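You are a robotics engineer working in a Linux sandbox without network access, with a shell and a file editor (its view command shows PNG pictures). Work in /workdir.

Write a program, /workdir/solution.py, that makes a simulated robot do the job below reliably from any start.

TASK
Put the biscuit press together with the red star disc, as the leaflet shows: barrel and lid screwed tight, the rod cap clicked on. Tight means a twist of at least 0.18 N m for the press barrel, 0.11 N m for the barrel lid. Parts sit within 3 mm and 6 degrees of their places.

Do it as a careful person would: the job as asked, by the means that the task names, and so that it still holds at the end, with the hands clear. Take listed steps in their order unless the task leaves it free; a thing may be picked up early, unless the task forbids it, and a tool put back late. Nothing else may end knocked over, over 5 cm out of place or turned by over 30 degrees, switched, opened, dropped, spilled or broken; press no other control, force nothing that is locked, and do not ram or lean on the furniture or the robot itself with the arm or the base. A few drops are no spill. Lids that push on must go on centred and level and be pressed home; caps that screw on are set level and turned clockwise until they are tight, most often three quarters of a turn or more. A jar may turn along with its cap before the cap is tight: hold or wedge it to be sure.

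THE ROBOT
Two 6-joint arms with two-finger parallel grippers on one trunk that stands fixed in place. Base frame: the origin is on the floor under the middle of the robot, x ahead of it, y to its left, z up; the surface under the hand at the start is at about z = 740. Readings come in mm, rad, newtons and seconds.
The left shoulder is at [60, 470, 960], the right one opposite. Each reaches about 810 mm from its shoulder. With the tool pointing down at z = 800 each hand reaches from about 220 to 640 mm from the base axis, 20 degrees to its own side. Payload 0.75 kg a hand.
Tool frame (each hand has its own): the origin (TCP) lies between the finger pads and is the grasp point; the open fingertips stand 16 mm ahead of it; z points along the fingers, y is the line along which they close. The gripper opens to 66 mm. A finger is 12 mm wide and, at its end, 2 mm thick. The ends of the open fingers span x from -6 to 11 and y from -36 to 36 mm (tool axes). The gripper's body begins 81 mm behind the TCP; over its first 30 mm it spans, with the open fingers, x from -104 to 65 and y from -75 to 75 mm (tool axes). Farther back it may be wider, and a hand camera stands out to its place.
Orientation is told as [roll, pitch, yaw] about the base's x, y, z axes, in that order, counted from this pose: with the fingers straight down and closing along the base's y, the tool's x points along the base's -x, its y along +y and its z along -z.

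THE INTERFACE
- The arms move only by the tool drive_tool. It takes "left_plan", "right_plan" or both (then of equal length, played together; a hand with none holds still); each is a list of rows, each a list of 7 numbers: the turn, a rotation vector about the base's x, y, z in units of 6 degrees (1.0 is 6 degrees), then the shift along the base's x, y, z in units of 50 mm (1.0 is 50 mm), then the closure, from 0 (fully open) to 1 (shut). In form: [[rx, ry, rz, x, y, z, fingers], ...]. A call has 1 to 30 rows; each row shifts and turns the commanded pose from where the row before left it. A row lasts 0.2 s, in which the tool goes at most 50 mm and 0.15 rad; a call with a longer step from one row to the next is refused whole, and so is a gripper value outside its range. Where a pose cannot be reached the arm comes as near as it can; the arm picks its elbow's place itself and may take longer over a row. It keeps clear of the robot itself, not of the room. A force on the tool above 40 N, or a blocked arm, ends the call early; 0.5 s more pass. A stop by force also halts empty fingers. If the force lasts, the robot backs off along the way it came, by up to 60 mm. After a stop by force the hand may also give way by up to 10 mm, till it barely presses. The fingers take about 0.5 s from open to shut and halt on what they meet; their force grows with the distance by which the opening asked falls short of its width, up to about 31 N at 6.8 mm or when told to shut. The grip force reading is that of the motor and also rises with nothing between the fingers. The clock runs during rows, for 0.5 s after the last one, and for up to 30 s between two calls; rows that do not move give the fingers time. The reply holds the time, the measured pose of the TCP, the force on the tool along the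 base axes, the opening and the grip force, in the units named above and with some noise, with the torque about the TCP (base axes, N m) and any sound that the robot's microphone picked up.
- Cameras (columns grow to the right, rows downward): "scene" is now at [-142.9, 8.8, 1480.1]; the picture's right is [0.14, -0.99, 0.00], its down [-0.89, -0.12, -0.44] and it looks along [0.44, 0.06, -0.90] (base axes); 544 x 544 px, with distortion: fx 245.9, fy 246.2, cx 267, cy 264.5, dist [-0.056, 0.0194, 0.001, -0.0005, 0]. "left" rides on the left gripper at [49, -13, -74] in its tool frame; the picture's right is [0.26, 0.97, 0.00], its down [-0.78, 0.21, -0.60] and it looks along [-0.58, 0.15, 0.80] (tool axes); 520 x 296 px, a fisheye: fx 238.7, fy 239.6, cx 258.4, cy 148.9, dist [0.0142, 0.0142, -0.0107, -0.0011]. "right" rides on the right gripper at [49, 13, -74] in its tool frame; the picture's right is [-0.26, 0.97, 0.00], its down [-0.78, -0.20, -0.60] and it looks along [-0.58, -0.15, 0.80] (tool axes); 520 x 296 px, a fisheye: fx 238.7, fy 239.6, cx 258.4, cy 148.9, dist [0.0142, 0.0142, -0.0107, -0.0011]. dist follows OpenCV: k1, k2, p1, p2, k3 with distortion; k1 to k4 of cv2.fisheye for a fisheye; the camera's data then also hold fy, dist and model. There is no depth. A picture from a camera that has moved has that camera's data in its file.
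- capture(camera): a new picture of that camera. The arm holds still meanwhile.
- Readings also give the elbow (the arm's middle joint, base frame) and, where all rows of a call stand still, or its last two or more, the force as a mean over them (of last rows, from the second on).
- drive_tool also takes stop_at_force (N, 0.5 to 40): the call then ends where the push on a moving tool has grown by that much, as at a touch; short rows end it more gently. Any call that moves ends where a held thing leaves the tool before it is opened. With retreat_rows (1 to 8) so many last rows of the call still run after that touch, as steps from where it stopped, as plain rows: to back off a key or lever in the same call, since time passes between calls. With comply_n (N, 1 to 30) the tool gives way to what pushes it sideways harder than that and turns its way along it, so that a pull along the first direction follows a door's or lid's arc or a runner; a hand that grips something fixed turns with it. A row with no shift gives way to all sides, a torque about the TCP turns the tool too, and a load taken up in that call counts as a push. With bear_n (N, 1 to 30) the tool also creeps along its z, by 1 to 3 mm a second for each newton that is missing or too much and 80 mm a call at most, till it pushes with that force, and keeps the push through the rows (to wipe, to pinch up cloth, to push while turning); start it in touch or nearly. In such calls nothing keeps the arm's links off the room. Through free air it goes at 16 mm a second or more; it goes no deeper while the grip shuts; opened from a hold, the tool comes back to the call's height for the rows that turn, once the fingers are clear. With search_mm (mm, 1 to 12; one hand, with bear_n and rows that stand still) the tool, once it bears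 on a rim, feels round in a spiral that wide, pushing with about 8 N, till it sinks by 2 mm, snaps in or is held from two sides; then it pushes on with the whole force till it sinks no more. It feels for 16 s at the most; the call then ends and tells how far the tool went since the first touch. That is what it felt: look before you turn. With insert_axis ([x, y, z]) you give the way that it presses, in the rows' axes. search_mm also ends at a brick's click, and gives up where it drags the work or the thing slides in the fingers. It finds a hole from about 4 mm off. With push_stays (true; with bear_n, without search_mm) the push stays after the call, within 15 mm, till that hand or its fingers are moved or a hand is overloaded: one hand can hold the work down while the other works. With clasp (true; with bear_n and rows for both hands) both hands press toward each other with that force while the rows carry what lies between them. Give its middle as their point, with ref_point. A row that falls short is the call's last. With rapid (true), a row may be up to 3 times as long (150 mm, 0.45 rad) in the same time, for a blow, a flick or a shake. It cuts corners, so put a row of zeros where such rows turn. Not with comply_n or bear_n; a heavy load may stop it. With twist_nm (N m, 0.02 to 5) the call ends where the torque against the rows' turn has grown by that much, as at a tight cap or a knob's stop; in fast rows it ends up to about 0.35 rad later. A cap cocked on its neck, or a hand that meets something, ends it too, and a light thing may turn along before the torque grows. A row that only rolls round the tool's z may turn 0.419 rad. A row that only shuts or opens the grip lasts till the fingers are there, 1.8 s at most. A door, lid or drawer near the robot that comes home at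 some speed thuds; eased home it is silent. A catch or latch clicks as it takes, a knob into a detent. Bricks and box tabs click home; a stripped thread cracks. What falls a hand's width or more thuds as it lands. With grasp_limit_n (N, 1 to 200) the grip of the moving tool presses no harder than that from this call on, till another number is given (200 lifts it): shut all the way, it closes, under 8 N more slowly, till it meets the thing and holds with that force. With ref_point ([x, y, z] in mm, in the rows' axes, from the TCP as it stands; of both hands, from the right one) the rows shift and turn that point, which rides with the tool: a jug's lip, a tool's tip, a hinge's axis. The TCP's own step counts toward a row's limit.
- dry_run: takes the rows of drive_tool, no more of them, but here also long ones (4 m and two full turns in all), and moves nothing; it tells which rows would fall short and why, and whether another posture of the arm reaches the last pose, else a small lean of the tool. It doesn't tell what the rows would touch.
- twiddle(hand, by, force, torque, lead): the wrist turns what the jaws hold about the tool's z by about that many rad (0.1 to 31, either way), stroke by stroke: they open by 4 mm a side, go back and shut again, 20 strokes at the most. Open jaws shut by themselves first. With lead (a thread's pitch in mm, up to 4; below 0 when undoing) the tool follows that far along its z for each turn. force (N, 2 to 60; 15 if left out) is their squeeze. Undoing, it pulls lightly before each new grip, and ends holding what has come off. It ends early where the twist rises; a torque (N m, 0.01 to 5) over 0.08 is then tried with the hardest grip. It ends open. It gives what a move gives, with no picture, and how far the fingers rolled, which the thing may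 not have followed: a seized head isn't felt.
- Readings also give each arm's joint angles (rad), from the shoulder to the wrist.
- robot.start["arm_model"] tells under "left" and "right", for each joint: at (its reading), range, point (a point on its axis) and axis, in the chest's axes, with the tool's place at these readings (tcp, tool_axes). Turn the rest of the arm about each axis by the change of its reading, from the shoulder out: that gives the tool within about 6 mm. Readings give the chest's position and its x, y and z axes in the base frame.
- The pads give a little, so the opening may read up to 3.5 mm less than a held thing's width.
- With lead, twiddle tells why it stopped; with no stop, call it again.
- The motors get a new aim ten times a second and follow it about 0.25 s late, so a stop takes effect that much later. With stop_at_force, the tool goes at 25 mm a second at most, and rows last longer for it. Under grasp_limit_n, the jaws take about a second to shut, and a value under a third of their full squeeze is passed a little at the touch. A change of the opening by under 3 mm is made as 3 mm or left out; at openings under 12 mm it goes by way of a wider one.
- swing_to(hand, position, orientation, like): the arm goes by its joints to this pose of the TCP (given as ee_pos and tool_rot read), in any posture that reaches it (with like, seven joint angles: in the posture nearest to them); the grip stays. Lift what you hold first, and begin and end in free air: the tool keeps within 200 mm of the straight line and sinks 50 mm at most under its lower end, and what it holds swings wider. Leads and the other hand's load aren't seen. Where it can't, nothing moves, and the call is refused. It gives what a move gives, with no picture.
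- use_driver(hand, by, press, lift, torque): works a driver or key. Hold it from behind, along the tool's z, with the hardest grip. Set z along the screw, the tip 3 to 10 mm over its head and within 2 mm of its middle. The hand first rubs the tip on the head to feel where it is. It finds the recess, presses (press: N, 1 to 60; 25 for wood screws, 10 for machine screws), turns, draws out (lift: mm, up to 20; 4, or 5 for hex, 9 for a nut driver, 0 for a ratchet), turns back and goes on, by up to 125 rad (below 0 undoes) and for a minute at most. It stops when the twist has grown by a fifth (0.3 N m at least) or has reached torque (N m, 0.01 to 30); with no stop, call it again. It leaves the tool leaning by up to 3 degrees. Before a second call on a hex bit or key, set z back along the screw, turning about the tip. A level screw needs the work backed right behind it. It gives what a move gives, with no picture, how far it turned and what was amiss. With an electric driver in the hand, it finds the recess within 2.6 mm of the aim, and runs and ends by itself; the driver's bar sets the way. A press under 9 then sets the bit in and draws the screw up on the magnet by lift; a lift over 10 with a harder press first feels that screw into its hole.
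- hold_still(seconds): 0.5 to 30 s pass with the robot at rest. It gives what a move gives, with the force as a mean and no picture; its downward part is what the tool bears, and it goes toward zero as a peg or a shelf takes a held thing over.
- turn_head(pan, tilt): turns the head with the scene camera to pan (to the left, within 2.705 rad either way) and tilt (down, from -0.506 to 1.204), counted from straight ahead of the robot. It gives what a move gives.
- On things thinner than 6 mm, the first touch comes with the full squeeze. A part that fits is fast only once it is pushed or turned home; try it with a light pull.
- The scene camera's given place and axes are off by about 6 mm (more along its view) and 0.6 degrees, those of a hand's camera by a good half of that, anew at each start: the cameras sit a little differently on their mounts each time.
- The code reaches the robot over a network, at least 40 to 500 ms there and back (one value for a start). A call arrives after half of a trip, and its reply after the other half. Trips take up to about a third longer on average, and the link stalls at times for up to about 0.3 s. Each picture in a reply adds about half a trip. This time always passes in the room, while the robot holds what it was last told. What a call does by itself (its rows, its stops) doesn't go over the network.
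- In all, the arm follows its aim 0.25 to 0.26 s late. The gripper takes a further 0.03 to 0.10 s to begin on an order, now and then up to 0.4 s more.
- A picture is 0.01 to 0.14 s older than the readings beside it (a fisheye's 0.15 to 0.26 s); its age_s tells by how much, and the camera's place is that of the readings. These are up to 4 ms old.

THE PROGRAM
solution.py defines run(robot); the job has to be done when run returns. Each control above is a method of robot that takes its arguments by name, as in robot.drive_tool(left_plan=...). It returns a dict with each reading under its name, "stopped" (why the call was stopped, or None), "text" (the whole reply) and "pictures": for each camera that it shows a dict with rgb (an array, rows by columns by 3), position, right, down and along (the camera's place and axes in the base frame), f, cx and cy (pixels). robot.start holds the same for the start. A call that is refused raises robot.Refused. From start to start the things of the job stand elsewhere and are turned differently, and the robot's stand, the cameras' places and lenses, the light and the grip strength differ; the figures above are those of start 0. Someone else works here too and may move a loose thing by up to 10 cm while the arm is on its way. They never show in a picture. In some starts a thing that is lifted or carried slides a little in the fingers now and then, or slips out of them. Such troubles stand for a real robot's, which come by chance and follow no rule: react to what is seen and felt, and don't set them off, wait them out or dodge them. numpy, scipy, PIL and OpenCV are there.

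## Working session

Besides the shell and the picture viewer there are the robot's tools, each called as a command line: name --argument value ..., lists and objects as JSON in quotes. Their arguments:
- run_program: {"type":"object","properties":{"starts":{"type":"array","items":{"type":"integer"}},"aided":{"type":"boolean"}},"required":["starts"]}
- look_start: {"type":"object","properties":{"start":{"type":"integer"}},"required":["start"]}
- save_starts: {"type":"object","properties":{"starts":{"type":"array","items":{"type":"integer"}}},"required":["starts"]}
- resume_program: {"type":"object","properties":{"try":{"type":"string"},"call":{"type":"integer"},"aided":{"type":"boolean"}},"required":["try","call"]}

Start 0 reads:
time: 0.0
left_ee_pos: [401.0, 286.7, 1027.5]
left_tool_rot: [0.007, 0.009, 0.0]
left_ft_force: [0.2, 0.2, -0.6]
left_ft_torque: [-0.02, 0.01, 0.03]
left_width: 66.0
left_grasp_force: 0.1
left_joint angles: [0.494, 0.105, 0.0, 1.548, -0.002, 1.501, 0.492]
left_elbow: [139.8, 427.1, 1252.1]
right_ee_pos: [276.0, -88.0, 1059.7]
right_tool_rot: [-0.01, 0.007, 0.002]
right_ft_force: [-0.2, 0.1, 0.3]
right_ft_torque: [-0.01, -0.03, -0.01]
right_width: 66.0
right_grasp_force: 0.1
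right_joint angles: [1.056, 0.29, 0.0, 1.185, 0.002, 1.681, 1.052]
right_elbow: [130.0, -346.0, 1231.1]
chest position: [0.1, 0.2, 960.1]
chest axes: [[1.0, 0.0, 0.0], [0.0, 1.0, 0.0], [0.0, 0.0, 1.0]]
head pan, tilt: [0.136, 1.114]
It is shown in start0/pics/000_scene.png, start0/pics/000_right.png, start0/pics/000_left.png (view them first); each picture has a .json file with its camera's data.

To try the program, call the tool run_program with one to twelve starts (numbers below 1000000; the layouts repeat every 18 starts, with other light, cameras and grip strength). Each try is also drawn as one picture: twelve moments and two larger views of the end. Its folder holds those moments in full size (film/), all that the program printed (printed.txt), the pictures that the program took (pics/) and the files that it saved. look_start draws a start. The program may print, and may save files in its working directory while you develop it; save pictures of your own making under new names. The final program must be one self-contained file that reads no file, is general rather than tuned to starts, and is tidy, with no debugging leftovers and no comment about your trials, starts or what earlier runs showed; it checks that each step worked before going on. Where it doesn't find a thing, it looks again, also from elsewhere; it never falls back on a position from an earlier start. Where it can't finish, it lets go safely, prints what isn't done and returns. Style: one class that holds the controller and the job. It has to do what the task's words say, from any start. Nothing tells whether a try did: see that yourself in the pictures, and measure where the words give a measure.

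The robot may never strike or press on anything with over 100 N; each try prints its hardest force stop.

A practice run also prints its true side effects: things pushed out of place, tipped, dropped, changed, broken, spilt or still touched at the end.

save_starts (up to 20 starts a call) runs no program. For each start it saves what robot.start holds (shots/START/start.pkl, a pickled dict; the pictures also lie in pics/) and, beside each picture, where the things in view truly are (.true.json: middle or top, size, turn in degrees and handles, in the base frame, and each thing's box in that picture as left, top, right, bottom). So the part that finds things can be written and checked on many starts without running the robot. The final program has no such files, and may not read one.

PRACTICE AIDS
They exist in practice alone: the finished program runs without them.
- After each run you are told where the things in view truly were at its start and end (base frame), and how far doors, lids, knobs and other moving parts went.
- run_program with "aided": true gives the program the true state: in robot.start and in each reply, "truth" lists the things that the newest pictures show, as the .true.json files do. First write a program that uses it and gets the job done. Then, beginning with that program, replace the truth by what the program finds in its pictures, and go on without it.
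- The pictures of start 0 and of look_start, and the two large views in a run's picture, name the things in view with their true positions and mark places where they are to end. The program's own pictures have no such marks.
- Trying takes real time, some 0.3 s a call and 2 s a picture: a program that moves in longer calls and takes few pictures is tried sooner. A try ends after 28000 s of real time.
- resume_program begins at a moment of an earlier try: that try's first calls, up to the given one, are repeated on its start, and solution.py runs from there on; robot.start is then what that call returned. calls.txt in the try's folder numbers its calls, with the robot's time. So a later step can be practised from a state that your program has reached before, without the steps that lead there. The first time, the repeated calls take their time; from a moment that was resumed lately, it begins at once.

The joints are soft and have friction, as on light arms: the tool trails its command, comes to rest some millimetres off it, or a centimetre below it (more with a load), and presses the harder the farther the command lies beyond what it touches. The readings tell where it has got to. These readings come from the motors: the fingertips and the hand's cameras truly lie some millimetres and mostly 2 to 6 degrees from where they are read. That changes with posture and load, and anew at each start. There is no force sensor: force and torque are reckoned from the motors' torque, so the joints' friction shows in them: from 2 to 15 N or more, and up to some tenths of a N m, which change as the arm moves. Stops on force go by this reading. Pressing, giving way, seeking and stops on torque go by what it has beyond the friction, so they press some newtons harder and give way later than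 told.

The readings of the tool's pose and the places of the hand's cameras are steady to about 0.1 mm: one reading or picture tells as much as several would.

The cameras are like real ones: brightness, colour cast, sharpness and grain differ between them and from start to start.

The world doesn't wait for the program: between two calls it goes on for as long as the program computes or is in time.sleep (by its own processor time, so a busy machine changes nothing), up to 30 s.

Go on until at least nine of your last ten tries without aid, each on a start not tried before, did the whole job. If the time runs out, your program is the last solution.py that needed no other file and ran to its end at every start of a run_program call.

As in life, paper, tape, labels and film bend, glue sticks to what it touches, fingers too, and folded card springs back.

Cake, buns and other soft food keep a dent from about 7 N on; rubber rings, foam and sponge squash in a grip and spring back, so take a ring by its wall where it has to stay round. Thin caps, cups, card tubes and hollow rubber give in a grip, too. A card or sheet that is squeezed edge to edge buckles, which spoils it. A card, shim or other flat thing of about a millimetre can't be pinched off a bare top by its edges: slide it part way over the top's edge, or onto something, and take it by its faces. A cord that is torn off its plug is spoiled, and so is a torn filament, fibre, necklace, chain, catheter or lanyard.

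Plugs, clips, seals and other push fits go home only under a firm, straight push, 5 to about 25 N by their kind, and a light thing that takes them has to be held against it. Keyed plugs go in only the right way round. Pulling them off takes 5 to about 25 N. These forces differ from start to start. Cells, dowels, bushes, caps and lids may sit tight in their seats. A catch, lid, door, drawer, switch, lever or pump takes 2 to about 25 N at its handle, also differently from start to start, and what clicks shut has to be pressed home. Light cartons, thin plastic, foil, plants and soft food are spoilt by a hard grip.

```bash
cd /workdir; ls -laR . | head -50; cat start0/pics/*.json; nproc; python3 -V; pip list 2>/dev/null | head -50
```

```text
.:
total 16
drwxr-xr-x  4 agent agent 4096 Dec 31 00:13 .
drwxr-xr-x 22 root  root  4096 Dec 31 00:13 ..
drwxr-xr-x  2 agent agent 4096 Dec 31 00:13 pics
drwxr-xr-x  3 agent agent 4096 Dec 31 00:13 start0

./pics:
total 8
drwxr-xr-x 2 agent agent 4096 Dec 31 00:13 .
drwxr-xr-x 4 agent agent 4096 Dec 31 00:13 ..

./start0:
total 12
drwxr-xr-x 3 agent agent 4096 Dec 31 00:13 .
drwxr-xr-x 4 agent agent 4096 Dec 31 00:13 ..
drwxr-xr-x 2 agent agent 4096 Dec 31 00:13 pics

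./start0/pics:
total 928
drwxr-xr-x 2 agent agent   4096 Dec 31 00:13 .
drwxr-xr-x 3 agent agent   4096 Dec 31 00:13 ..
-rw-r--r-- 1 agent agent    270 Jan  1  1970 000_left.json
-rw-r--r-- 1 agent agent 261442 Jan  1  1970 000_left.png
-rw-r--r-- 1 agent agent    271 Jan  1  1970 000_right.json
-rw-r--r-- 1 agent agent 211285 Jan  1  1970 000_right.png
-rw-r--r-- 1 agent agent    272 Jan  1  1970 000_scene.json
-rw-r--r-- 1 agent agent 452437 Jan  1  1970 000_scene.png
{"position": [352.7, 273.6, 1102.4], "right": [-0.2542, 0.9671, 0.0105], "down": [0.7813, 0.199, 0.5916], "along": [0.57, 0.1586, -0.8062], "f": 238.7, "cx": 258.4, "cy": 148.9, "fy": 239.6, "dist": [0.0142, 0.0142, -0.0107, -0.0011], "model": "fisheye", "age_s": 0.204}{"position": [227.6, -74.1, 1133.6], "right": [0.2552, 0.9668, -0.0109], "down": [0.7796, -0.199, 0.5938], "along": [0.5719, -0.16, -0.8045], "f": 238.7, "cx": 258.4, "cy": 148.9, "fy": 239.6, "dist": [0.0142, 0.0142, -0.0107, -0.0011], "model": "fisheye", "age_s": 0.21}{"position": [-142.9, 8.8, 1480.1], "right": [0.1363, -0.9907, 0.0], "down": [-0.8888, -0.1223, -0.4416], "along": [0.4375, 0.0602, -0.8972], "f": 245.9, "cx": 267.0, "cy": 264.5, "fy": 246.2, "dist": [-0.056, 0.0194, 0.001, -0.0005, 0], "model": "radial", "age_s": 0.033}2
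Python 3.13.15
```

View /workdir/start0/pics/000_scene.png

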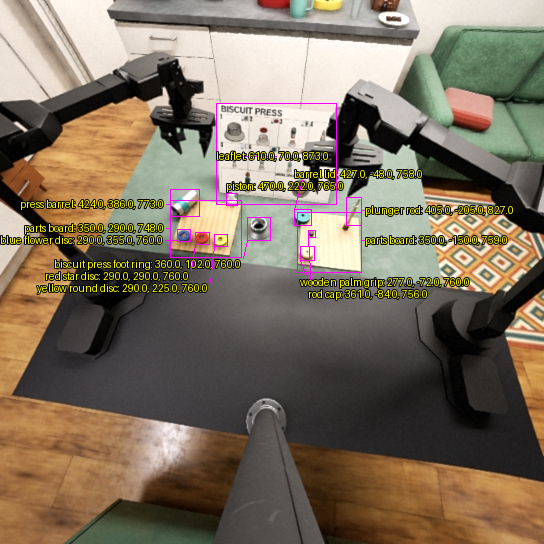

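View /workdir/start0/pics/000_right.png

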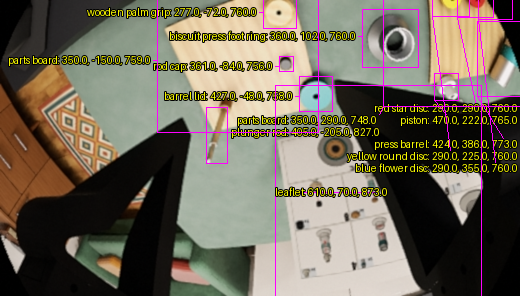

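View /workdir/start0/pics/000_left.png

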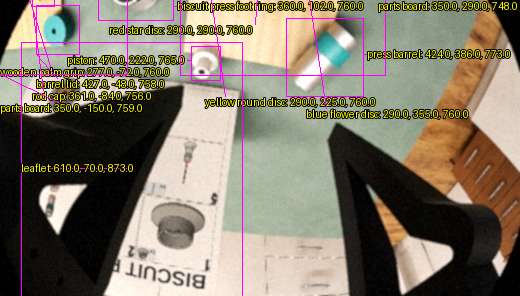

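save_starts --starts '[0,1,2,3,4,5,6,7,8,9,10,11,12,13,14,15,16,17]'

```text
shots/0: start.pkl, pics/000_scene.true.json, pics/000_right.true.json, pics/000_left.true.json
shots/1: start.pkl, pics/000_scene.true.json, pics/000_right.true.json, pics/000_left.true.json
shots/2: start.pkl, pics/000_scene.true.json, pics/000_right.true.json, pics/000_left.true.json
shots/3: start.pkl, pics/000_scene.true.json, pics/000_right.true.json, pics/000_left.true.json
shots/4: start.pkl, pics/000_scene.true.json, pics/000_right.true.json, pics/000_left.true.json
shots/5: start.pkl, pics/000_scene.true.json, pics/000_right.true.json, pics/000_left.true.json
shots/6: start.pkl, pics/000_scene.true.json, pics/000_right.true.json, pics/000_left.true.json
shots/7: start.pkl, pics/000_scene.true.json, pics/000_right.true.json, pics/000_left.true.json
shots/8: start.pkl, pics/000_scene.true.json, pics/000_right.true.json, pics/000_left.true.json
shots/9: start.pkl, pics/000_scene.true.json, pics/000_right.true.json, pics/000_left.true.json
shots/10: start.pkl, pics/000_scene.true.json, pics/000_right.true.json, pics/000_left.true.json
shots/11: start.pkl, pics/000_scene.true.json, pics/000_right.true.json, pics/000_left.true.json
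shots/12: start.pkl, pics/000_scene.true.json, pics/000_right.true.json, pics/000_left.true.json
shots/13: start.pkl, pics/000_scene.true.json, pics/000_right.true.json, pics/000_left.true.json
shots/14: start.pkl, pics/000_scene.true.json, pics/000_right.true.json, pics/000_left.true.json
shots/15: start.pkl, pics/000_scene.true.json, pics/000_right.true.json, pics/000_left.true.json
shots/16: start.pkl, pics/000_scene.true.json, pics/000_right.true.json, pics/000_left.true.json
shots/17: start.pkl, pics/000_scene.true.json, pics/000_right.true.json, pics/000_left.true.json
```

look_start --start 1

```text
time: 0.0
left_ee_pos: [353.2, 224.2, 986.2]
left_tool_rot: [0.011, 0.011, -0.001]
left_ft_force: [-0.2, 0.4, 0.0]
left_ft_torque: [0.02, 0.01, 0.0]
left_width: 65.9
left_grasp_force: 0.1
left_joint angles: [0.698, 0.112, 0.0, 1.679, 0.0, 1.365, 0.696]
left_elbow: [131.0, 410.1, 1251.1]
right_ee_pos: [276.1, -88.6, 1074.6]
right_tool_rot: [-0.012, 0.007, 0.002]
right_ft_force: [-0.6, -0.6, 0.7]
right_ft_torque: [0.01, 0.01, -0.02]
right_width: 65.9
right_grasp_force: 0.0
right_joint angles: [1.054, 0.295, 0.0, 1.126, 0.0, 1.733, 1.052]
right_elbow: [131.0, -344.2, 1230.0]
chest position: [0.1, -0.2, 960.1]
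chest axes: [[1.0, 0.0, 0.0], [0.0, 1.0, 0.0], [0.0, 0.0, 1.0]]
head pan, tilt: [0.054, 0.867]
pictures: runs/002_start1/pics/000_scene.png, runs/002_start1/pics/000_right.png, runs/002_start1/pics/000_left.png
```

```bash
cd /workdir; cat shots/0/pics/000_scene.true.json; echo; python3 -c "
import pickle
s=pickle.load(open('shots/0/start.pkl','rb'))
for k,v in s.items():
    if k=='pictures':
        for c,p in v.items():
            print(c,{a:(b if a!='rgb' else b.shape) for a,b in p.items()})
    else: print(k,repr(v))
"; ls -R runs shots/0
```

```text
{"time_s": 0.0, "things": [{"name": "biscuit press foot ring", "centre": [360.0, 102.0, 760.0], "size": [84.0, 84.0, 40.0], "yaw": -166.0, "tilt": 0, "foot_top_z": [740.0, 780.0], "box": [247, 217, 270, 240]}, {"name": "red star disc", "centre": [290.0, 290.0, 760.0], "size": [46.0, 46.0, 8.0], "yaw": -90.0, "tilt": 0, "foot_top_z": [756.0, 764.0], "box": [195, 232, 209, 244]}, {"name": "piston", "centre": [470.0, 222.0, 765.0], "size": [40.0, 40.0, 38.0], "yaw": -105.0, "tilt": 22, "foot_top_z": [738.0, 791.0], "box": [226, 193, 237, 205]}, {"name": "plunger rod", "centre": [405.0, -205.0, 827.0], "size": [10.0, 10.0, 159.0], "yaw": -90.0, "tilt": 0, "foot_top_z": [748.0, 907.0], "box": [346, 197, 361, 225]}, {"name": "wooden palm grip", "centre": [277.0, -72.0, 760.0], "size": [46.0, 46.0, 24.0], "yaw": -72.0, "tilt": 0, "foot_top_z": [748.0, 772.0], "box": [300, 246, 314, 260]}, {"name": "press barrel", "centre": [424.0, 386.0, 773.0], "size": [51.0, 51.0, 100.0], "yaw": -26.0, "tilt": 87, "foot_top_z": [745.0, 801.0], "box": [170, 189, 199, 216]}, {"name": "barrel lid", "centre": [427.0, -48.0, 758.0], "size": [55.0, 55.0, 20.0], "yaw": -13.0, "tilt": 0, "foot_top_z": [748.0, 768.0], "box": [294, 209, 311, 225]},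 {"name": "rod cap", "centre": [361.0, -84.0, 756.0], "size": [20.0, 20.0, 16.0], "yaw": -23.0, "tilt": 0, "foot_top_z": [748.0, 764.0], "box": [308, 230, 315, 237]}, {"name": "parts board", "centre": [350.0, 290.0, 748.0], "size": [210.0, 220.0, 16.0], "yaw": -90.0, "tilt": 0, "foot_top_z": [740.0, 756.0], "box": [170, 200, 241, 257]}, {"name": "yellow round disc", "centre": [290.0, 225.0, 760.0], "size": [46.0, 46.0, 8.0], "yaw": -90.0, "tilt": 0, "foot_top_z": [756.0, 764.0], "box": [214, 234, 227, 246]}, {"name": "blue flower disc", "centre": [290.0, 355.0, 760.0], "size": [46.0, 46.0, 8.0], "yaw": -90.0, "tilt": 0, "foot_top_z": [756.0, 764.0], "box": [177, 229, 190, 241]}, {"name": "parts board", "centre": [350.0, -150.0, 759.0], "size": [210.0, 220.0, 38.0], "yaw": -90.0, "tilt": 0, "foot_top_z": [740.0, 778.0], "box": [297, 212, 361, 272]}, {"name": "leaflet", "centre": [610.0, 70.0, 873.0], "size": [420.0, 193.0, 265.0], "yaw": -90.0, "tilt": 0, "foot_top_z": [740.0, 1005.0], "box": [216, 103, 336, 204]}]}
stopped None
text 'time: 0.0\nleft_ee_pos: [401.0, 286.7, 1027.5]\nleft_tool_rot: [0.007, 0.009, 0.0]\nleft_ft_force: [0.2, 0.2, -0.6]\nleft_ft_torque: [-0.02, 0.01, 0.03]\nleft_width: 66.0\nleft_grasp_force: 0.1\nleft_joint angles: [0.494, 0.105, 0.0, 1.548, -0.002, 1.501, 0.492]\nleft_elbow: [139.8, 427.1, 1252.1]\nright_ee_pos: [276.0, -88.0, 1059.7]\nright_tool_rot: [-0.01, 0.007, 0.002]\nright_ft_force: [-0.2, 0.1, 0.3]\nright_ft_torque: [-0.01, -0.03, -0.01]\nright_width: 66.0\nright_grasp_force: 0.1\nright_joint angles: [1.056, 0.29, 0.0, 1.185, 0.002, 1.681, 1.052]\nright_elbow: [130.0, -346.0, 1231.1]\nchest position: [0.1, 0.2, 960.1]\nchest axes: [[1.0, 0.0, 0.0], [0.0, 1.0, 0.0], [0.0, 0.0, 1.0]]\nhead pan, tilt: [0.136, 1.114]'
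time 0.0
left_ee_pos [401.0, 286.7, 1027.5]
left_tool_rot [0.007, 0.009, 0.0]
left_ft_force [0.2, 0.2, -0.6]
left_ft_torque [-0.02, 0.01, 0.03]
left_width 66.0
left_grasp_force 0.1
left_joint angles [0.494, 0.105, 0.0, 1.548, -0.002, 1.501, 0.492]
left_elbow [139.8, 427.1, 1252.1]
right_ee_pos [276.0, -88.0, 1059.7]
right_tool_rot [-0.01, 0.007, 0.002]
right_ft_force [-0.2, 0.1, 0.3]
right_ft_torque [-0.01, -0.03, -0.01]
right_width 66.0
right_grasp_force 0.1
right_joint angles [1.056, 0.29, 0.0, 1.185, 0.002, 1.681, 1.052]
right_elbow [130.0, -346.0, 1231.1]
chest position [0.1, 0.2, 960.1]
chest axes [[1.0, 0.0, 0.0], [0.0, 1.0, 0.0], [0.0, 0.0, 1.0]]
head pan, tilt [0.136, 1.114]
scene {'position': array([-142.9,    8.8, 1480.1]), 'right': array([ 0.1363, -0.9907,  0.    ]), 'down': array([-0.8888, -0.1223, -0.4416]), 'along': array([ 0.4375,  0.0602, -0.8972]), 'f': 245.9, 'cx': 267.0, 'cy': 264.5, 'fy': 246.2, 'dist': array([-0.056 ,  0.0194,  0.001 , -0.0005,  0.    ]), 'model': 'radial', 'age_s': 0.033, 'rgb': (544, 544, 3)}
right {'position': array([ 227.6,  -74.1, 1133.6]), 'right': array([ 0.2552,  0.9668, -0.0109]), 'down': array([ 0.7796, -0.199 ,  0.5938]), 'along': array([ 0.5719, -0.16  , -0.8045]), 'f': 238.7, 'cx': 258.4, 'cy': 148.9, 'fy': 239.6, 'dist': array([ 0.0142,  0.0142, -0.0107, -0.0011]), 'model': 'fisheye', 'age_s': 0.21, 'rgb': (296, 520, 3)}
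left {'position': array([ 352.7,  273.6, 1102.4]), 'right': array([-0.2542,  0.9671,  0.0105]), 'down': array([0.7813, 0.199 , 0.5916]), 'along': array([ 0.57  ,  0.1586, -0.8062]), 'f': 238.7, 'cx': 258.4, 'cy': 148.9, 'fy': 239.6, 'dist': array([ 0.0142,  0.0142, -0.0107, -0.0011]), 'model': 'fisheye', 'age_s': 0.204, 'rgb': (296, 520, 3)}
arm_model {'left': {'at': [0.49358, 0.10489, 0.0, 1.54881, -0.00122, 1.50029, 0.49253], 'range': [[-3.05433, 3.05433], [-1.81514, 1.22173], [0.0, 0.0], [0.03491, 3.10669], [-3.05433, 3.05433], [-1.8326, 2.19911], [-3.05433, 3.05433]], 'point': [[60.0, 470.0, -48.0], [60.0, 470.0, 0.0], [60.0, 470.0, 0.0], [139.8, 427.1, 292.1], [315.3, 332.6, 275.6], [403.1, 285.4, 267.3], [402.0, 286.1, 162.6]], 'axis': [[0.0, 0.0, -1.0], [0.4738, 0.8806, 0.0], [0.0, 0.0, 0.0], [0.4738, 0.8806, 0.0], [-0.8776, 0.4722, 0.0827], [0.4739, 0.8806, 0.0012], [0.0102, -0.0068, 0.9999]], 'slides': [False, False, False, False, False, False, False], 'tcp': [401.1, 286.8, 67.6], 'tool_axes': [[-1.0, 0.0005, 0.0094], [0.0005, 1.0, 0.0068], [-0.0094, 0.0068, -0.9999]]}, 'right': {'at': [1.05558, 0.28955, 0.0, 1.18438, 0.00105, 1.6811, 1.05278], 'range': [[-3.05433, 3.05433], [-1.81514, 1.22173], [0.0, 0.0], [0.03491, 3.10669], [-3.05433, 3.05433], [-1.8326, 2.19911], [-3.05433, 3.05433]], 'point': [[60.0, -470.0, -48.1], [60.0, -470.0, 0.0], [60.0, -470.0, 0.0], [130.3, -345.8, 270.5], [228.4, -172.6, 289.8], [277.5, -86.0, 299.5], [276.7, -87.1, 194.7]], 'axis': [[0.0, 0.0, 1.0], [-0.8702, 0.4927, 0.0], [0.0, 0.0, 0.0], [-0.8702, 0.4927, 0.0], [0.4904, 0.8661, 0.0966], [-0.8702, 0.4926, 0.0011], [-0.0076, -0.0113, -0.9999]], 'slides': [False, False, False, False, False, False, False], 'tcp': [276.0, -88.2, 99.8], 'tool_axes': [[-1.0, -0.002, 0.0069], [-0.0021,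 0.9999, -0.0112], [-0.0068, -0.0113, -0.9999]]}}
runs:
002_start1

runs/002_start1:
pics

runs/002_start1/pics:
000_left.json
000_left.png
000_right.json
000_right.png
000_scene.json
000_scene.png

shots/0:
pics
start.pkl

shots/0/pics:
000_left.json
000_left.png
000_left.true.json
000_right.json
000_right.png
000_right.true.json
000_scene.json
000_scene.png
000_scene.true.json
```

View /workdir/runs/002_start1/pics/000_scene.png

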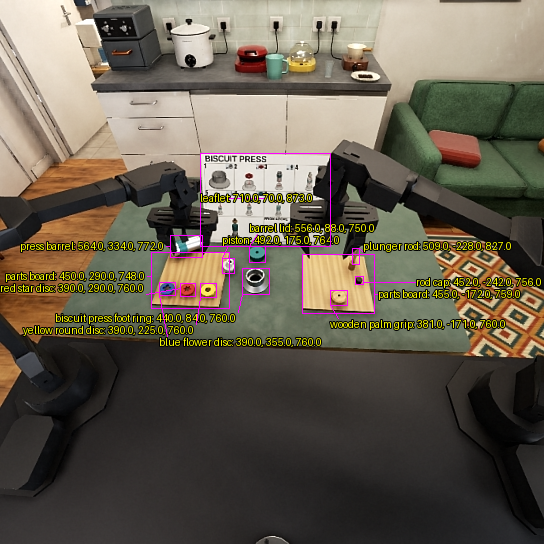

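```bash
cd /workdir; cat > tab.py <<'E'
import json,pickle,glob,collections
D=collections.defaultdict(list)
for s in range(18):
    seen={}
    for c in ('scene','left','right'):
        for t in json.load(open(f'shots/{s}/pics/000_{c}.true.json'))['things']:
            n=t['name']
            if n=='parts board': n+= ' L' if t['size'][2]<20 else ' R'
            seen[n]=t
    for n,t in seen.items(): D[n].append((s,t))
for n in D:
    print(n)
    for s,t in D[n]: print('  ',s,t['centre'],t['size'],t['yaw'],t['tilt'],t['foot_top_z'],{k:v for k,v in t.items() if k not in('name','centre','size','yaw','tilt','foot_top_z','box')})
for s in range(18):
    st=pickle.load(open(f'shots/{s}/start.pkl','rb'))
    print(s,st['left_ee_pos'],st['right_ee_pos'],st['head pan, tilt'],st['chest position'],st['pictures']['scene']['position'])
E
python3 tab.py
```

```text
biscuit press foot ring
   0 [360.0, 102.0, 760.0] [84.0, 84.0, 40.0] -166.0 0 [740.0, 780.0] {}
   1 [440.0, 84.0, 760.0] [84.0, 84.0, 40.0] -27.0 0 [740.0, 780.0] {}
   2 [497.0, -42.0, 760.0] [84.0, 84.0, 40.0] 72.0 0 [740.0, 780.0] {}
   3 [360.0, -16.0, 760.0] [84.0, 84.0, 40.0] -42.0 0 [740.0, 780.0] {}
   4 [422.0, 60.0, 760.0] [84.0, 84.0, 40.0] -114.0 0 [740.0, 780.0] {}
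   5 [434.0, 28.0, 760.0] [84.0, 84.0, 40.0] -135.0 0 [740.0, 780.0] {}
   6 [370.0, -43.0, 760.0] [84.0, 84.0, 40.0] -34.0 0 [740.0, 780.0] {}
   7 [365.0, 43.0, 760.0] [84.0, 84.0, 40.0] -15.0 0 [740.0, 780.0] {}
   8 [345.0, 47.0, 760.0] [84.0, 84.0, 40.0] -9.0 0 [740.0, 780.0] {}
   9 [335.0, 8.0, 760.0] [84.0, 84.0, 40.0] 156.0 0 [740.0, 780.0] {}
   10 [514.0, 40.0, 760.0] [84.0, 84.0, 40.0] -178.0 0 [740.0, 780.0] {}
   11 [380.0, 38.0, 760.0] [84.0, 84.0, 40.0] 47.0 0 [740.0, 780.0] {}
   12 [319.0, 87.0, 760.0] [84.0, 84.0, 40.0] 72.0 0 [740.0, 780.0] {}
   13 [397.0, -25.0, 760.0] [84.0, 84.0, 40.0] 106.0 0 [740.0, 780.0] {}
   14 [371.0, 60.0, 760.0] [84.0, 84.0, 40.0] 166.0 0 [740.0, 780.0] {}
   15 [400.0, 8.0, 760.0] [84.0, 84.0, 40.0] -15.0 0 [740.0, 780.0] {}
   16 [381.0, 53.0, 760.0] [84.0, 84.0, 40.0] 129.0 0 [740.0, 780.0] {}
   17 [373.0, 42.0, 760.0] [84.0, 84.0, 40.0] 136.0 0 [740.0, 780.0] {}
red star disc
   0 [290.0, 290.0, 760.0] [46.0, 46.0, 8.0] -90.0 0 [756.0, 764.0] {}
   1 [390.0, 290.0, 760.0] [46.0, 46.0, 8.0] -90.0 0 [756.0, 764.0] {}
   2 [424.0, 192.0, 760.0] [46.0, 46.0, 8.0] -88.0 0 [756.0, 764.0] {}
   3 [290.0, 249.0, 760.0] [46.0, 46.0, 8.0] -87.0 0 [756.0, 764.0] {}
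   4 [390.0, 240.0, 760.0] [46.0, 46.0, 8.0] -90.0 0 [756.0, 764.0] {}
   5 [390.0, 240.0, 760.0] [46.0, 46.0, 8.0] -90.0 0 [756.0, 764.0] {}
   6 [340.0, 190.0, 760.0] [46.0, 46.0, 8.0] -90.0 0 [756.0, 764.0] {}
   7 [290.0, 240.0, 760.0] [46.0, 46.0, 8.0] -90.0 0 [756.0, 764.0] {}
   8 [299.0, 244.0, 760.0] [46.0, 46.0, 8.0] -87.0 0 [756.0, 764.0] {}
   9 [290.0, 190.0, 760.0] [46.0, 46.0, 8.0] -90.0 0 [756.0, 764.0] {}
   10 [398.0, 251.0, 760.0] [46.0, 46.0, 8.0] -85.0 0 [756.0, 764.0] {}
   11 [290.0, 240.0, 760.0] [46.0, 46.0, 8.0] -90.0 0 [756.0, 764.0] {}
   12 [300.0, 293.0, 760.0] [46.0, 46.0, 8.0] -87.0 0 [756.0, 764.0] {}
   13 [340.0, 240.0, 760.0] [46.0, 46.0, 8.0] -90.0 0 [756.0, 764.0] {}
   14 [330.0, 255.0, 760.0] [46.0, 46.0, 8.0] -83.0 0 [756.0, 764.0] {}
   15 [343.0, 195.0, 760.0] [46.0, 46.0, 8.0] -91.0 0 [756.0, 764.0] {}
   16 [290.0, 240.0, 760.0] [46.0, 46.0, 8.0] -90.0 0 [756.0, 764.0] {}
   17 [340.0, 240.0, 760.0] [46.0, 46.0, 8.0] -90.0 0 [756.0, 764.0] {}
piston
   0 [470.0, 222.0, 765.0] [40.0, 40.0, 38.0] -105.0 22 [738.0, 791.0] {}
   1 [492.0, 175.0, 764.0] [40.0, 40.0, 38.0] 115.0 21 [737.0, 792.0] {}
   2 [603.0, 272.0, 764.0] [40.0, 40.0, 38.0] 69.0 20 [737.0, 791.0] {}
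   3 [397.0, 174.0, 767.0] [40.0, 40.0, 38.0] 94.0 0 [748.0, 786.0] {}
   4 [559.0, 355.0, 764.0] [40.0, 40.0, 38.0] 72.0 22 [738.0, 791.0] {}
   5 [495.0, 195.0, 767.0] [40.0, 40.0, 38.0] -90.0 0 [748.0, 786.0] {}
   6 [439.0, 254.0, 767.0] [40.0, 40.0, 38.0] -166.0 0 [748.0, 786.0] {}
   7 [355.0, 195.0, 767.0] [40.0, 40.0, 38.0] -123.0 0 [748.0, 786.0] {}
   8 [394.0, 224.0, 767.0] [40.0, 40.0, 38.0] 64.0 0 [748.0, 786.0] {}
   9 [471.0, 156.0, 764.0] [40.0, 40.0, 38.0] 150.0 21 [737.0, 792.0] {}
   10 [576.0, 298.0, 764.0] [40.0, 40.0, 38.0] 121.0 21 [737.0, 792.0] {}
   11 [395.0, 195.0, 767.0] [40.0, 40.0, 38.0] -90.0 0 [748.0, 786.0] {}
   12 [462.0, 384.0, 767.0] [40.0, 40.0, 38.0] 87.0 0 [748.0, 786.0] {}
   13 [519.0, 297.0, 765.0] [40.0, 40.0, 38.0] -81.0 23 [738.0, 791.0] {}
   14 [428.0, 244.0, 767.0] [40.0, 40.0, 38.0] 110.0 0 [748.0, 786.0] {}
   15 [491.0, 310.0, 764.0] [40.0, 40.0, 38.0] -25.0 18 [738.0, 790.0] {}
   16 [360.0, 263.0, 767.0] [40.0, 40.0, 38.0] -62.0 0 [748.0, 786.0] {}
   17 [522.0, 324.0, 764.0] [40.0, 40.0, 38.0] 107.0 18 [738.0, 790.0] {}
plunger rod
   0 [405.0, -205.0, 827.0] [10.0, 10.0, 159.0] -90.0 0 [748.0, 907.0] {}
   1 [509.0, -228.0, 827.0] [10.0, 10.0, 159.0] -91.0 0 [748.0, 907.0] {}
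   2 [562.0, -321.0, 827.0] [10.0, 10.0, 159.0] -92.0 0 [748.0, 907.0] {}
   3 [413.0, -267.0, 827.0] [10.0, 10.0, 159.0] -87.0 0 [748.0, 907.0] {}
   4 [505.0, -255.0, 827.0] [10.0, 10.0, 159.0] -90.0 0 [748.0, 907.0] {}
   5 [505.0, -255.0, 827.0] [10.0, 10.0, 159.0] -90.0 0 [748.0, 907.0] {}
   6 [469.0, -306.0, 827.0] [10.0, 10.0, 159.0] -86.0 0 [748.0, 907.0] {}
   7 [405.0, -255.0, 827.0] [10.0, 10.0, 159.0] -90.0 0 [748.0, 907.0] {}
   8 [418.0, -262.0, 827.0] [10.0, 10.0, 159.0] -91.0 0 [748.0, 907.0] {}
   9 [415.0, -306.0, 827.0] [10.0, 10.0, 159.0] -92.0 0 [748.0, 907.0] {}
   10 [505.0, -255.0, 827.0] [10.0, 10.0, 159.0] -90.0 0 [748.0, 907.0] {}
   11 [409.0, -259.0, 827.0] [10.0, 10.0, 159.0] -94.0 0 [748.0, 907.0] {}
   12 [400.0, -210.0, 827.0] [10.0, 10.0, 159.0] -89.0 0 [748.0, 907.0] {}
   13 [455.0, -255.0, 827.0] [10.0, 10.0, 159.0] -90.0 0 [748.0, 907.0] {}
   14 [455.0, -255.0, 827.0] [10.0, 10.0, 159.0] -90.0 0 [748.0, 907.0] {}
   15 [455.0, -305.0, 827.0] [10.0, 10.0, 159.0] -90.0 0 [748.0, 907.0] {}
   16 [410.0, -253.0, 827.0] [10.0, 10.0, 159.0] -91.0 0 [748.0, 907.0] {}
   17 [466.0, -248.0, 827.0] [10.0, 10.0, 159.0] -83.0 0 [748.0, 907.0] {}
wooden palm grip
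   0 [277.0, -72.0, 760.0] [46.0, 46.0, 24.0] -72.0 0 [748.0, 772.0] {}
   1 [381.0, -171.0, 760.0] [46.0, 46.0, 24.0] -9.0 0 [748.0, 772.0] {}
   2 [468.0, -296.0, 760.0] [46.0, 46.0, 24.0] 175.0 0 [748.0, 772.0] {}
   3 [467.0, -305.0, 760.0] [46.0, 46.0, 24.0] -109.0 0 [748.0, 772.0] {}
   4 [356.0, -315.0, 757.0] [46.0, 46.0, 24.0] -124.0 26 [732.0, 781.0] {}
   5 [442.0, -240.0, 760.0] [46.0, 46.0, 24.0] 10.0 0 [748.0, 772.0] {}
   6 [318.0, -304.0, 760.0] [46.0, 46.0, 24.0] 102.0 0 [748.0, 772.0] {}
   7 [408.0, -315.0, 757.0] [46.0, 46.0, 24.0] 128.0 25 [732.0, 781.0] {}
   8 [431.0, -311.0, 760.0] [46.0, 46.0, 24.0] 84.0 0 [748.0, 772.0] {}
   9 [340.0, -179.0, 760.0] [46.0, 46.0, 24.0] -145.0 0 [748.0, 772.0] {}
   10 [570.0, -230.0, 757.0] [46.0, 46.0, 24.0] 92.0 25 [736.0, 778.0] {}
   11 [309.0, -265.0, 760.0] [46.0, 46.0, 24.0] -49.0 0 [748.0, 772.0] {}
   12 [359.0, -243.0, 760.0] [46.0, 46.0, 24.0] 179.0 0 [748.0, 772.0] {}
   13 [390.0, -280.0, 760.0] [46.0, 46.0, 24.0] -83.0 0 [748.0, 772.0] {}
   14 [373.0, -86.0, 757.0] [46.0, 46.0, 24.0] -21.0 29 [732.0, 782.0] {}
   15 [323.0, -180.0, 760.0] [46.0, 46.0, 24.0] 61.0 0 [748.0, 772.0] {}
   16 [287.0, -113.0, 760.0] [46.0, 46.0, 24.0] -48.0 0 [748.0, 772.0] {}
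   17 [340.0, -132.0, 760.0] [46.0, 46.0, 24.0] -47.0 0 [748.0, 772.0] {}
press barrel
   0 [424.0, 386.0, 773.0] [51.0, 51.0, 100.0] -26.0 87 [745.0, 801.0] {}
   1 [564.0, 334.0, 772.0] [51.0, 51.0, 100.0] -50.0 79 [737.0, 807.0] {}
   2 [495.0, 269.0, 773.0] [51.0, 51.0, 100.0] 71.0 86 [744.0, 802.0] {}
   3 [484.0, 379.0, 765.0] [51.0, 51.0, 100.0] -79.0 90 [740.0, 791.0] {}
   4 [534.0, 263.0, 773.0] [51.0, 51.0, 100.0] -17.0 86 [744.0, 802.0] {}
   5 [523.0, 311.0, 773.0] [51.0, 51.0, 100.0] 73.0 87 [745.0, 802.0] {}
   6 [584.0, 149.0, 765.0] [51.0, 51.0, 100.0] -168.0 87 [736.0, 794.0] {}
   7 [496.0, 234.0, 765.0] [51.0, 51.0, 100.0] 0.0 88 [730.0, 800.0] {}
   8 [444.0, 345.0, 773.0] [51.0, 51.0, 100.0] -136.0 87 [745.0, 801.0] {}
   9 [368.0, 221.0, 773.0] [51.0, 51.0, 100.0] -174.0 87 [745.0, 801.0] {}
   10 [557.0, 177.0, 774.0] [51.0, 51.0, 100.0] 157.0 90 [743.0, 804.0] {}
   11 [432.0, 327.0, 774.0] [51.0, 51.0, 100.0] -175.0 90 [742.0, 805.0] {}
   12 [387.0, 281.0, 773.0] [51.0, 51.0, 100.0] 4.0 87 [745.0, 801.0] {}
   13 [426.0, 346.0, 772.0] [51.0, 51.0, 100.0] 45.0 79 [737.0, 807.0] {}
   14 [462.0, 344.0, 773.0] [51.0, 51.0, 100.0] -158.0 87 [745.0, 801.0] {}
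   15 [502.0, 203.0, 773.0] [51.0, 51.0, 100.0] -114.0 87 [745.0, 801.0] {}
   16 [465.0, 202.0, 770.0] [51.0, 51.0, 100.0] -75.0 98 [734.0, 805.0] {}
   17 [424.0, 199.0, 773.0] [51.0, 51.0, 100.0] 25.0 87 [745.0, 801.0] {}
barrel lid
   0 [427.0, -48.0, 758.0] [55.0, 55.0, 20.0] -13.0 0 [748.0, 768.0] {}
   1 [556.0, 88.0, 750.0] [55.0, 55.0, 20.0] 164.0 0 [740.0, 760.0] {}
   2 [586.0, -172.0, 758.0] [55.0, 55.0, 20.0] -45.0 0 [748.0, 768.0] {}
   3 [459.0, -153.0, 758.0] [55.0, 55.0, 20.0] 4.0 0 [748.0, 768.0] {}
   4 [520.0, -60.0, 750.0] [55.0, 55.0, 20.0] 45.0 0 [740.0, 760.0] {}
   5 [534.0, -126.0, 758.0] [55.0, 55.0, 20.0] 95.0 0 [748.0, 768.0] {}
   6 [490.0, 24.0, 750.0] [55.0, 55.0, 20.0] -124.0 0 [740.0, 760.0] {}
   7 [452.0, -94.0, 755.0] [55.0, 55.0, 20.0] -99.0 11 [738.0, 772.0] {}
   8 [453.0, 23.0, 750.0] [55.0, 55.0, 20.0] -157.0 0 [740.0, 760.0] {}
   9 [444.0, -184.0, 758.0] [55.0, 55.0, 20.0] -156.0 0 [748.0, 768.0] {}
   10 [552.0, -132.0, 758.0] [55.0, 55.0, 20.0] 100.0 0 [748.0, 768.0] {}
   11 [423.0, -115.0, 758.0] [55.0, 55.0, 20.0] 69.0 0 [748.0, 768.0] {}
   12 [434.0, -80.0, 758.0] [55.0, 55.0, 20.0] -62.0 0 [748.0, 768.0] {}
   13 [460.0, -189.0, 758.0] [55.0, 55.0, 20.0] 66.0 0 [748.0, 768.0] {}
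   14 [482.0, -175.0, 758.0] [55.0, 55.0, 20.0] 101.0 0 [748.0, 768.0] {}
   15 [496.0, -121.0, 754.0] [55.0, 55.0, 20.0] -15.0 9 [739.0, 769.0] {}
   16 [458.0, -72.0, 754.0] [55.0, 55.0, 20.0] 112.0 9 [738.0, 770.0] {}
   17 [482.0, -148.0, 758.0] [55.0, 55.0, 20.0] -144.0 0 [748.0, 768.0] {}
rod cap
   0 [361.0, -84.0, 756.0] [20.0, 20.0, 16.0] -23.0 0 [748.0, 764.0] {}
   1 [452.0, -242.0, 756.0] [20.0, 20.0, 16.0] -6.0 0 [748.0, 764.0] {}
   2 [481.0, -147.0, 752.0] [20.0, 20.0, 16.0] -177.0 30 [738.0, 765.0] {}
   3 [381.0, -150.0, 756.0] [20.0, 20.0, 16.0] 159.0 0 [748.0, 764.0] {}
   4 [417.0, -304.0, 756.0] [20.0, 20.0, 16.0] 32.0 0 [748.0, 764.0] {}
   5 [370.0, -242.0, 756.0] [20.0, 20.0, 16.0] -122.0 0 [748.0, 764.0] {}
   6 [411.0, -351.0, 756.0] [20.0, 20.0, 16.0] 148.0 0 [748.0, 764.0] {}
   7 [350.0, -298.0, 756.0] [20.0, 20.0, 16.0] -13.0 0 [748.0, 764.0] {}
   8 [379.0, -82.0, 750.0] [20.0, 20.0, 16.0] 15.0 86 [736.0, 763.0] {}
   9 [266.0, -342.0, 756.0] [20.0, 20.0, 16.0] -2.0 0 [748.0, 764.0] {}
   10 [480.0, -194.0, 756.0] [20.0, 20.0, 16.0] -164.0 0 [748.0, 764.0] {}
   11 [265.0, -203.0, 756.0] [20.0, 20.0, 16.0] 44.0 0 [748.0, 764.0] {}
   12 [321.0, -154.0, 756.0] [20.0, 20.0, 16.0] -174.0 0 [748.0, 764.0] {}
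   13 [277.0, -278.0, 750.0] [20.0, 20.0, 16.0] 80.0 90 [738.0, 762.0] {}
   14 [418.0, -299.0, 756.0] [20.0, 20.0, 16.0] -77.0 0 [748.0, 764.0] {}
   15 [412.0, -339.0, 756.0] [20.0, 20.0, 16.0] -68.0 0 [748.0, 764.0] {}
   16 [431.0, -206.0, 756.0] [20.0, 20.0, 16.0] -175.0 0 [748.0, 764.0] {}
   17 [413.0, -238.0, 756.0] [20.0, 20.0, 16.0] -146.0 0 [748.0, 764.0] {}
parts board L
   0 [350.0, 290.0, 748.0] [210.0, 220.0, 16.0] -90.0 0 [740.0, 756.0] {}
   1 [450.0, 290.0, 748.0] [210.0, 220.0, 16.0] -90.0 0 [740.0, 756.0] {}
   2 [484.0, 194.0, 748.0] [210.0, 220.0, 16.0] -88.0 0 [740.0, 756.0] {}
   3 [349.0, 253.0, 748.0] [210.0, 220.0, 16.0] -87.0 0 [740.0, 756.0] {}
   4 [450.0, 240.0, 748.0] [210.0, 220.0, 16.0] -90.0 0 [740.0, 756.0] {}
   5 [450.0, 240.0, 748.0] [210.0, 220.0, 16.0] -90.0 0 [740.0, 756.0] {}
   6 [400.0, 190.0, 748.0] [210.0, 220.0, 16.0] -90.0 0 [740.0, 756.0] {}
   7 [350.0, 240.0, 748.0] [210.0, 220.0, 16.0] -90.0 0 [740.0, 756.0] {}
   8 [359.0, 248.0, 748.0] [210.0, 220.0, 16.0] -87.0 0 [740.0, 756.0] {}
   9 [350.0, 190.0, 748.0] [210.0, 220.0, 16.0] -90.0 0 [740.0, 756.0] {}
   10 [458.0, 256.0, 748.0] [210.0, 220.0, 16.0] -85.0 0 [740.0, 756.0] {}
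   11 [350.0, 240.0, 748.0] [210.0, 220.0, 16.0] -90.0 0 [740.0, 756.0] {}
   12 [359.0, 296.0, 748.0] [210.0, 220.0, 16.0] -87.0 0 [740.0, 756.0] {}
   13 [400.0, 240.0, 748.0] [210.0, 220.0, 16.0] -90.0 0 [740.0, 756.0] {}
   14 [390.0, 262.0, 748.0] [210.0, 220.0, 16.0] -83.0 0 [740.0, 756.0] {}
   15 [403.0, 193.0, 748.0] [210.0, 220.0, 16.0] -91.0 0 [740.0, 756.0] {}
   16 [350.0, 240.0, 748.0] [210.0, 220.0, 16.0] -90.0 0 [740.0, 756.0] {}
   17 [400.0, 240.0, 748.0] [210.0, 220.0, 16.0] -90.0 0 [740.0, 756.0] {}
yellow round disc
   0 [290.0, 225.0, 760.0] [46.0, 46.0, 8.0] -90.0 0 [756.0, 764.0] {}
   1 [390.0, 225.0, 760.0] [46.0, 46.0, 8.0] -90.0 0 [756.0, 764.0] {}
   2 [427.0, 127.0, 760.0] [46.0, 46.0, 8.0] -88.0 0 [756.0, 764.0] {}
   3 [293.0, 184.0, 760.0] [46.0, 46.0, 8.0] -87.0 0 [756.0, 764.0] {}
   4 [390.0, 175.0, 760.0] [46.0, 46.0, 8.0] -90.0 0 [756.0, 764.0] {}
   5 [390.0, 175.0, 760.0] [46.0, 46.0, 8.0] -90.0 0 [756.0, 764.0] {}
   6 [340.0, 125.0, 760.0] [46.0, 46.0, 8.0] -90.0 0 [756.0, 764.0] {}
   7 [290.0, 175.0, 760.0] [46.0, 46.0, 8.0] -90.0 0 [756.0, 764.0] {}
   8 [303.0, 180.0, 760.0] [46.0, 46.0, 8.0] -87.0 0 [756.0, 764.0] {}
   9 [290.0, 125.0, 760.0] [46.0, 46.0, 8.0] -90.0 0 [756.0, 764.0] {}
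   10 [404.0, 187.0, 760.0] [46.0, 46.0, 8.0] -85.0 0 [756.0, 764.0] {}
   11 [290.0, 175.0, 760.0] [46.0, 46.0, 8.0] -90.0 0 [756.0, 764.0] {}
   12 [303.0, 228.0, 760.0] [46.0, 46.0, 8.0] -87.0 0 [756.0, 764.0] {}
   13 [340.0, 175.0, 760.0] [46.0, 46.0, 8.0] -90.0 0 [756.0, 764.0] {}
   14 [338.0, 190.0, 760.0] [46.0, 46.0, 8.0] -83.0 0 [756.0, 764.0] {}
   15 [341.0, 130.0, 760.0] [46.0, 46.0, 8.0] -91.0 0 [756.0, 764.0] {}
   16 [290.0, 175.0, 760.0] [46.0, 46.0, 8.0] -90.0 0 [756.0, 764.0] {}
   17 [340.0, 175.0, 760.0] [46.0, 46.0, 8.0] -90.0 0 [756.0, 764.0] {}
blue flower disc
   0 [290.0, 355.0, 760.0] [46.0, 46.0, 8.0] -90.0 0 [756.0, 764.0] {}
   1 [390.0, 355.0, 760.0] [46.0, 46.0, 8.0] -90.0 0 [756.0, 764.0] {}
   2 [422.0, 257.0, 760.0] [46.0, 46.0, 8.0] -88.0 0 [756.0, 764.0] {}
   3 [286.0, 314.0, 760.0] [46.0, 46.0, 8.0] -87.0 0 [756.0, 764.0] {}
   4 [390.0, 305.0, 760.0] [46.0, 46.0, 8.0] -90.0 0 [756.0, 764.0] {}
   5 [390.0, 305.0, 760.0] [46.0, 46.0, 8.0] -90.0 0 [756.0, 764.0] {}
   6 [340.0, 255.0, 760.0] [46.0, 46.0, 8.0] -90.0 0 [756.0, 764.0] {}
   7 [290.0, 305.0, 760.0] [46.0, 46.0, 8.0] -90.0 0 [756.0, 764.0] {}
   8 [296.0, 309.0, 760.0] [46.0, 46.0, 8.0] -87.0 0 [756.0, 764.0] {}
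   9 [290.0, 255.0, 760.0] [46.0, 46.0, 8.0] -90.0 0 [756.0, 764.0] {}
   10 [393.0, 316.0, 760.0] [46.0, 46.0, 8.0] -85.0 0 [756.0, 764.0] {}
   11 [290.0, 305.0, 760.0] [46.0, 46.0, 8.0] -90.0 0 [756.0, 764.0] {}
   12 [296.0, 358.0, 760.0] [46.0, 46.0, 8.0] -87.0 0 [756.0, 764.0] {}
   13 [340.0, 305.0, 760.0] [46.0, 46.0, 8.0] -90.0 0 [756.0, 764.0] {}
   14 [322.0, 319.0, 760.0] [46.0, 46.0, 8.0] -83.0 0 [756.0, 764.0] {}
   15 [344.0, 260.0, 760.0] [46.0, 46.0, 8.0] -91.0 0 [756.0, 764.0] {}
   16 [290.0, 305.0, 760.0] [46.0, 46.0, 8.0] -90.0 0 [756.0, 764.0] {}
   17 [340.0, 305.0, 760.0] [46.0, 46.0, 8.0] -90.0 0 [756.0, 764.0] {}
parts board R
   0 [350.0, -150.0, 759.0] [210.0, 220.0, 38.0] -90.0 0 [740.0, 778.0] {}
   1 [455.0, -172.0, 759.0] [210.0, 220.0, 38.0] -91.0 0 [740.0, 778.0] {}
   2 [509.0, -264.0, 759.0] [210.0, 220.0, 38.0] -92.0 0 [740.0, 778.0] {}
   3 [355.0, -214.0, 759.0] [210.0, 220.0, 38.0] -87.0 0 [740.0, 778.0] {}
   4 [450.0, -200.0, 759.0] [210.0, 220.0, 38.0] -90.0 0 [740.0, 778.0] {}
   5 [450.0, -200.0, 759.0] [210.0, 220.0, 38.0] -90.0 0 [740.0, 778.0] {}
   6 [410.0, -255.0, 759.0] [210.0, 220.0, 38.0] -86.0 0 [740.0, 778.0] {}
   7 [350.0, -200.0, 759.0] [210.0, 220.0, 38.0] -90.0 0 [740.0, 778.0] {}
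   8 [363.0, -206.0, 759.0] [210.0, 220.0, 38.0] -91.0 0 [740.0, 778.0] {}
   9 [361.0, -250.0, 759.0] [210.0, 220.0, 38.0] -92.0 0 [740.0, 778.0] {}
   10 [450.0, -200.0, 759.0] [210.0, 220.0, 38.0] -90.0 0 [740.0, 778.0] {}
   11 [357.0, -200.0, 759.0] [210.0, 220.0, 38.0] -94.0 0 [740.0, 778.0] {}
   12 [344.0, -156.0, 759.0] [210.0, 220.0, 38.0] -89.0 0 [740.0, 778.0] {}
   13 [400.0, -200.0, 759.0] [210.0, 220.0, 38.0] -90.0 0 [740.0, 778.0] {}
   14 [400.0, -200.0, 759.0] [210.0, 220.0, 38.0] -90.0 0 [740.0, 778.0] {}
   15 [400.0, -250.0, 759.0] [210.0, 220.0, 38.0] -90.0 0 [740.0, 778.0] {}
   16 [356.0, -196.0, 759.0] [210.0, 220.0, 38.0] -91.0 0 [740.0, 778.0] {}
   17 [405.0, -200.0, 759.0] [210.0, 220.0, 38.0] -83.0 0 [740.0, 778.0] {}
leaflet
   0 [610.0, 70.0, 873.0] [420.0, 193.0, 265.0] -90.0 0 [740.0, 1005.0] {}
   1 [710.0, 70.0, 873.0] [420.0, 193.0, 265.0] -90.0 0 [740.0, 1005.0] {}
   3 [610.0, 20.0, 873.0] [420.0, 193.0, 265.0] -90.0 0 [740.0, 1005.0] {}
   4 [710.0, -78.0, 873.0] [420.0, 193.0, 265.0] -93.0 0 [740.0, 1005.0] {}
   5 [699.0, -27.0, 873.0] [420.0, 193.0, 265.0] -90.0 0 [740.0, 1005.0] {}
   6 [654.0, -123.0, 873.0] [420.0, 193.0, 265.0] -90.0 0 [740.0, 1005.0] {}
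   7 [610.0, 20.0, 873.0] [420.0, 193.0, 265.0] -90.0 0 [740.0, 1005.0] {}
   8 [611.0, 8.0, 873.0] [420.0, 193.0, 265.0] -91.0 0 [740.0, 1005.0] {}
   9 [602.0, 71.0, 873.0] [420.0, 193.0, 265.0] -90.0 0 [740.0, 1005.0] {}
   11 [606.0, -51.0, 873.0] [420.0, 193.0, 265.0] -86.0 0 [740.0, 1005.0] {}
   12 [592.0, 44.0, 873.0] [420.0, 193.0, 265.0] -90.0 0 [740.0, 1005.0] {}
   13 [661.0, -11.0, 873.0] [420.0, 193.0, 265.0] -86.0 0 [740.0, 1005.0] {}
   14 [653.0, 51.0, 873.0] [420.0, 193.0, 265.0] -87.0 0 [740.0, 1005.0] {}
   15 [660.0, -30.0, 873.0] [420.0, 193.0, 265.0] -90.0 0 [740.0, 1005.0] {}
   16 [610.0, 20.0, 873.0] [420.0, 193.0, 265.0] -90.0 0 [740.0, 1005.0] {}
   17 [661.0, -14.0, 873.0] [420.0, 193.0, 265.0] -96.0 0 [740.0, 1005.0] {}
0 [401.0, 286.7, 1027.5] [276.0, -88.0, 1059.7] [0.136, 1.114] [0.1, 0.2, 960.1] [-142.9    8.8 1480.1]
1 [353.2, 224.2, 986.2] [276.1, -88.6, 1074.6] [0.054, 0.867] [0.1, -0.2, 960.1] [-126.     4.3 1498.1]
2 [270.8, 104.6, 1058.6] [309.8, -171.5, 1077.9] [-0.017, 0.867] [-0.1, -0.1, 960.1] [-126.    -1.5 1498. ]
3 [348.3, 63.8, 1014.0] [313.7, -164.4, 1046.3] [0.113, 0.948] [-0.1, 0.1, 960.1] [-131.3    8.6 1491.8]
4 [328.6, 131.7, 1024.0] [381.8, -170.2, 996.1] [0.012, 0.74] [-0.1, -0.0, 960.0] [-1.1940e+02  1.1000e+00  1.5088e+03]
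5 [389.6, 151.2, 982.0] [319.7, -152.6, 1030.7] [0.084, 0.712] [0.0, 0.0, 959.8] [-118.4    7.5 1511.3]
6 [276.8, 87.3, 1074.3] [357.6, -216.2, 1052.7] [-0.222, 0.955] [0.2, -0.0, 959.9] [-133.1  -16.7 1491.2]
7 [271.9, 101.0, 1069.3] [362.3, -207.7, 1012.1] [0.058, 0.962] [-0.1, 0.1, 960.2] [-131.9    4.3 1490.6]
8 [335.8, 113.4, 996.3] [332.4, -121.7, 1036.0] [0.08, 0.77] [-0.1, -0.1, 959.9] [-121.1    6.9 1506.2]
9 [339.9, 99.5, 1023.7] [372.6, -254.8, 1084.7] [0.021, 0.744] [-0.1, 0.0, 960.0] [-119.5    1.9 1508.6]
10 [270.2, 106.0, 1063.0] [319.0, -153.4, 1019.0] [0.157, 0.876] [-0.2, -0.0, 960.0] [-127.4   12.6 1497.4]
11 [273.4, 98.0, 1082.4] [324.6, -142.1, 1050.0] [-0.035, 0.885] [0.1, 0.1, 959.9] [-126.9   -2.8 1496.7]
12 [318.4, 155.0, 1056.3] [281.8, -69.7, 1072.4] [0.023, 1.068] [0.1, -0.2, 959.9] [-138.9    1.5 1483.1]
13 [330.6, 125.3, 996.7] [415.6, -254.7, 999.2] [0.017, 0.883] [-0.1, -0.0, 959.9] [-1.2680e+02  1.3000e+00  1.4968e+03]
14 [272.1, 100.3, 1059.3] [276.5, -87.7, 1069.7] [0.113, 0.944] [-0.1, 0.1, 960.0] [-131.     8.7 1492. ]
15 [325.9, 139.0, 1028.5] [334.1, -117.8, 1032.5] [-0.079, 0.927] [-0.1, -0.1, 960.1] [-129.8   -6.1 1493.3]
16 [323.6, 144.3, 1052.1] [280.8, -73.1, 1077.0] [-0.028, 0.86] [-0.0, 0.0, 960.1] [-125.6   -2.3 1498.6]
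17 [386.9, 159.4, 983.2] [328.4, -132.1, 1017.7] [0.117, 0.834] [-0.1, -0.1, 960.0] [-124.6    9.7 1500.8]
```

```bash
cd /workdir; mkdir -p v; python3 -c "
import cv2,numpy as np
ims=[]
for s in (1,5,8,13):
    im=cv2.imread(f'shots/{s}/pics/000_scene.png')
    import json
    T=json.load(open(f'shots/{s}/pics/000_scene.true.json'))['things']
    b=[t for t in T if t['name']=='leaflet'][0]['box']
    cx=(b[0]+b[2])//2; 
    c=im[b[1]-10:b[1]+180,cx-130:cx+130]
    ims.append(cv2.resize(c,None,fx=3,fy=3,interpolation=cv2.INTER_CUBIC))
cv2.imwrite('v/a.png',np.vstack([np.hstack(ims[:2]),np.hstack(ims[2:])]))
"
```

```text
(no output)
```

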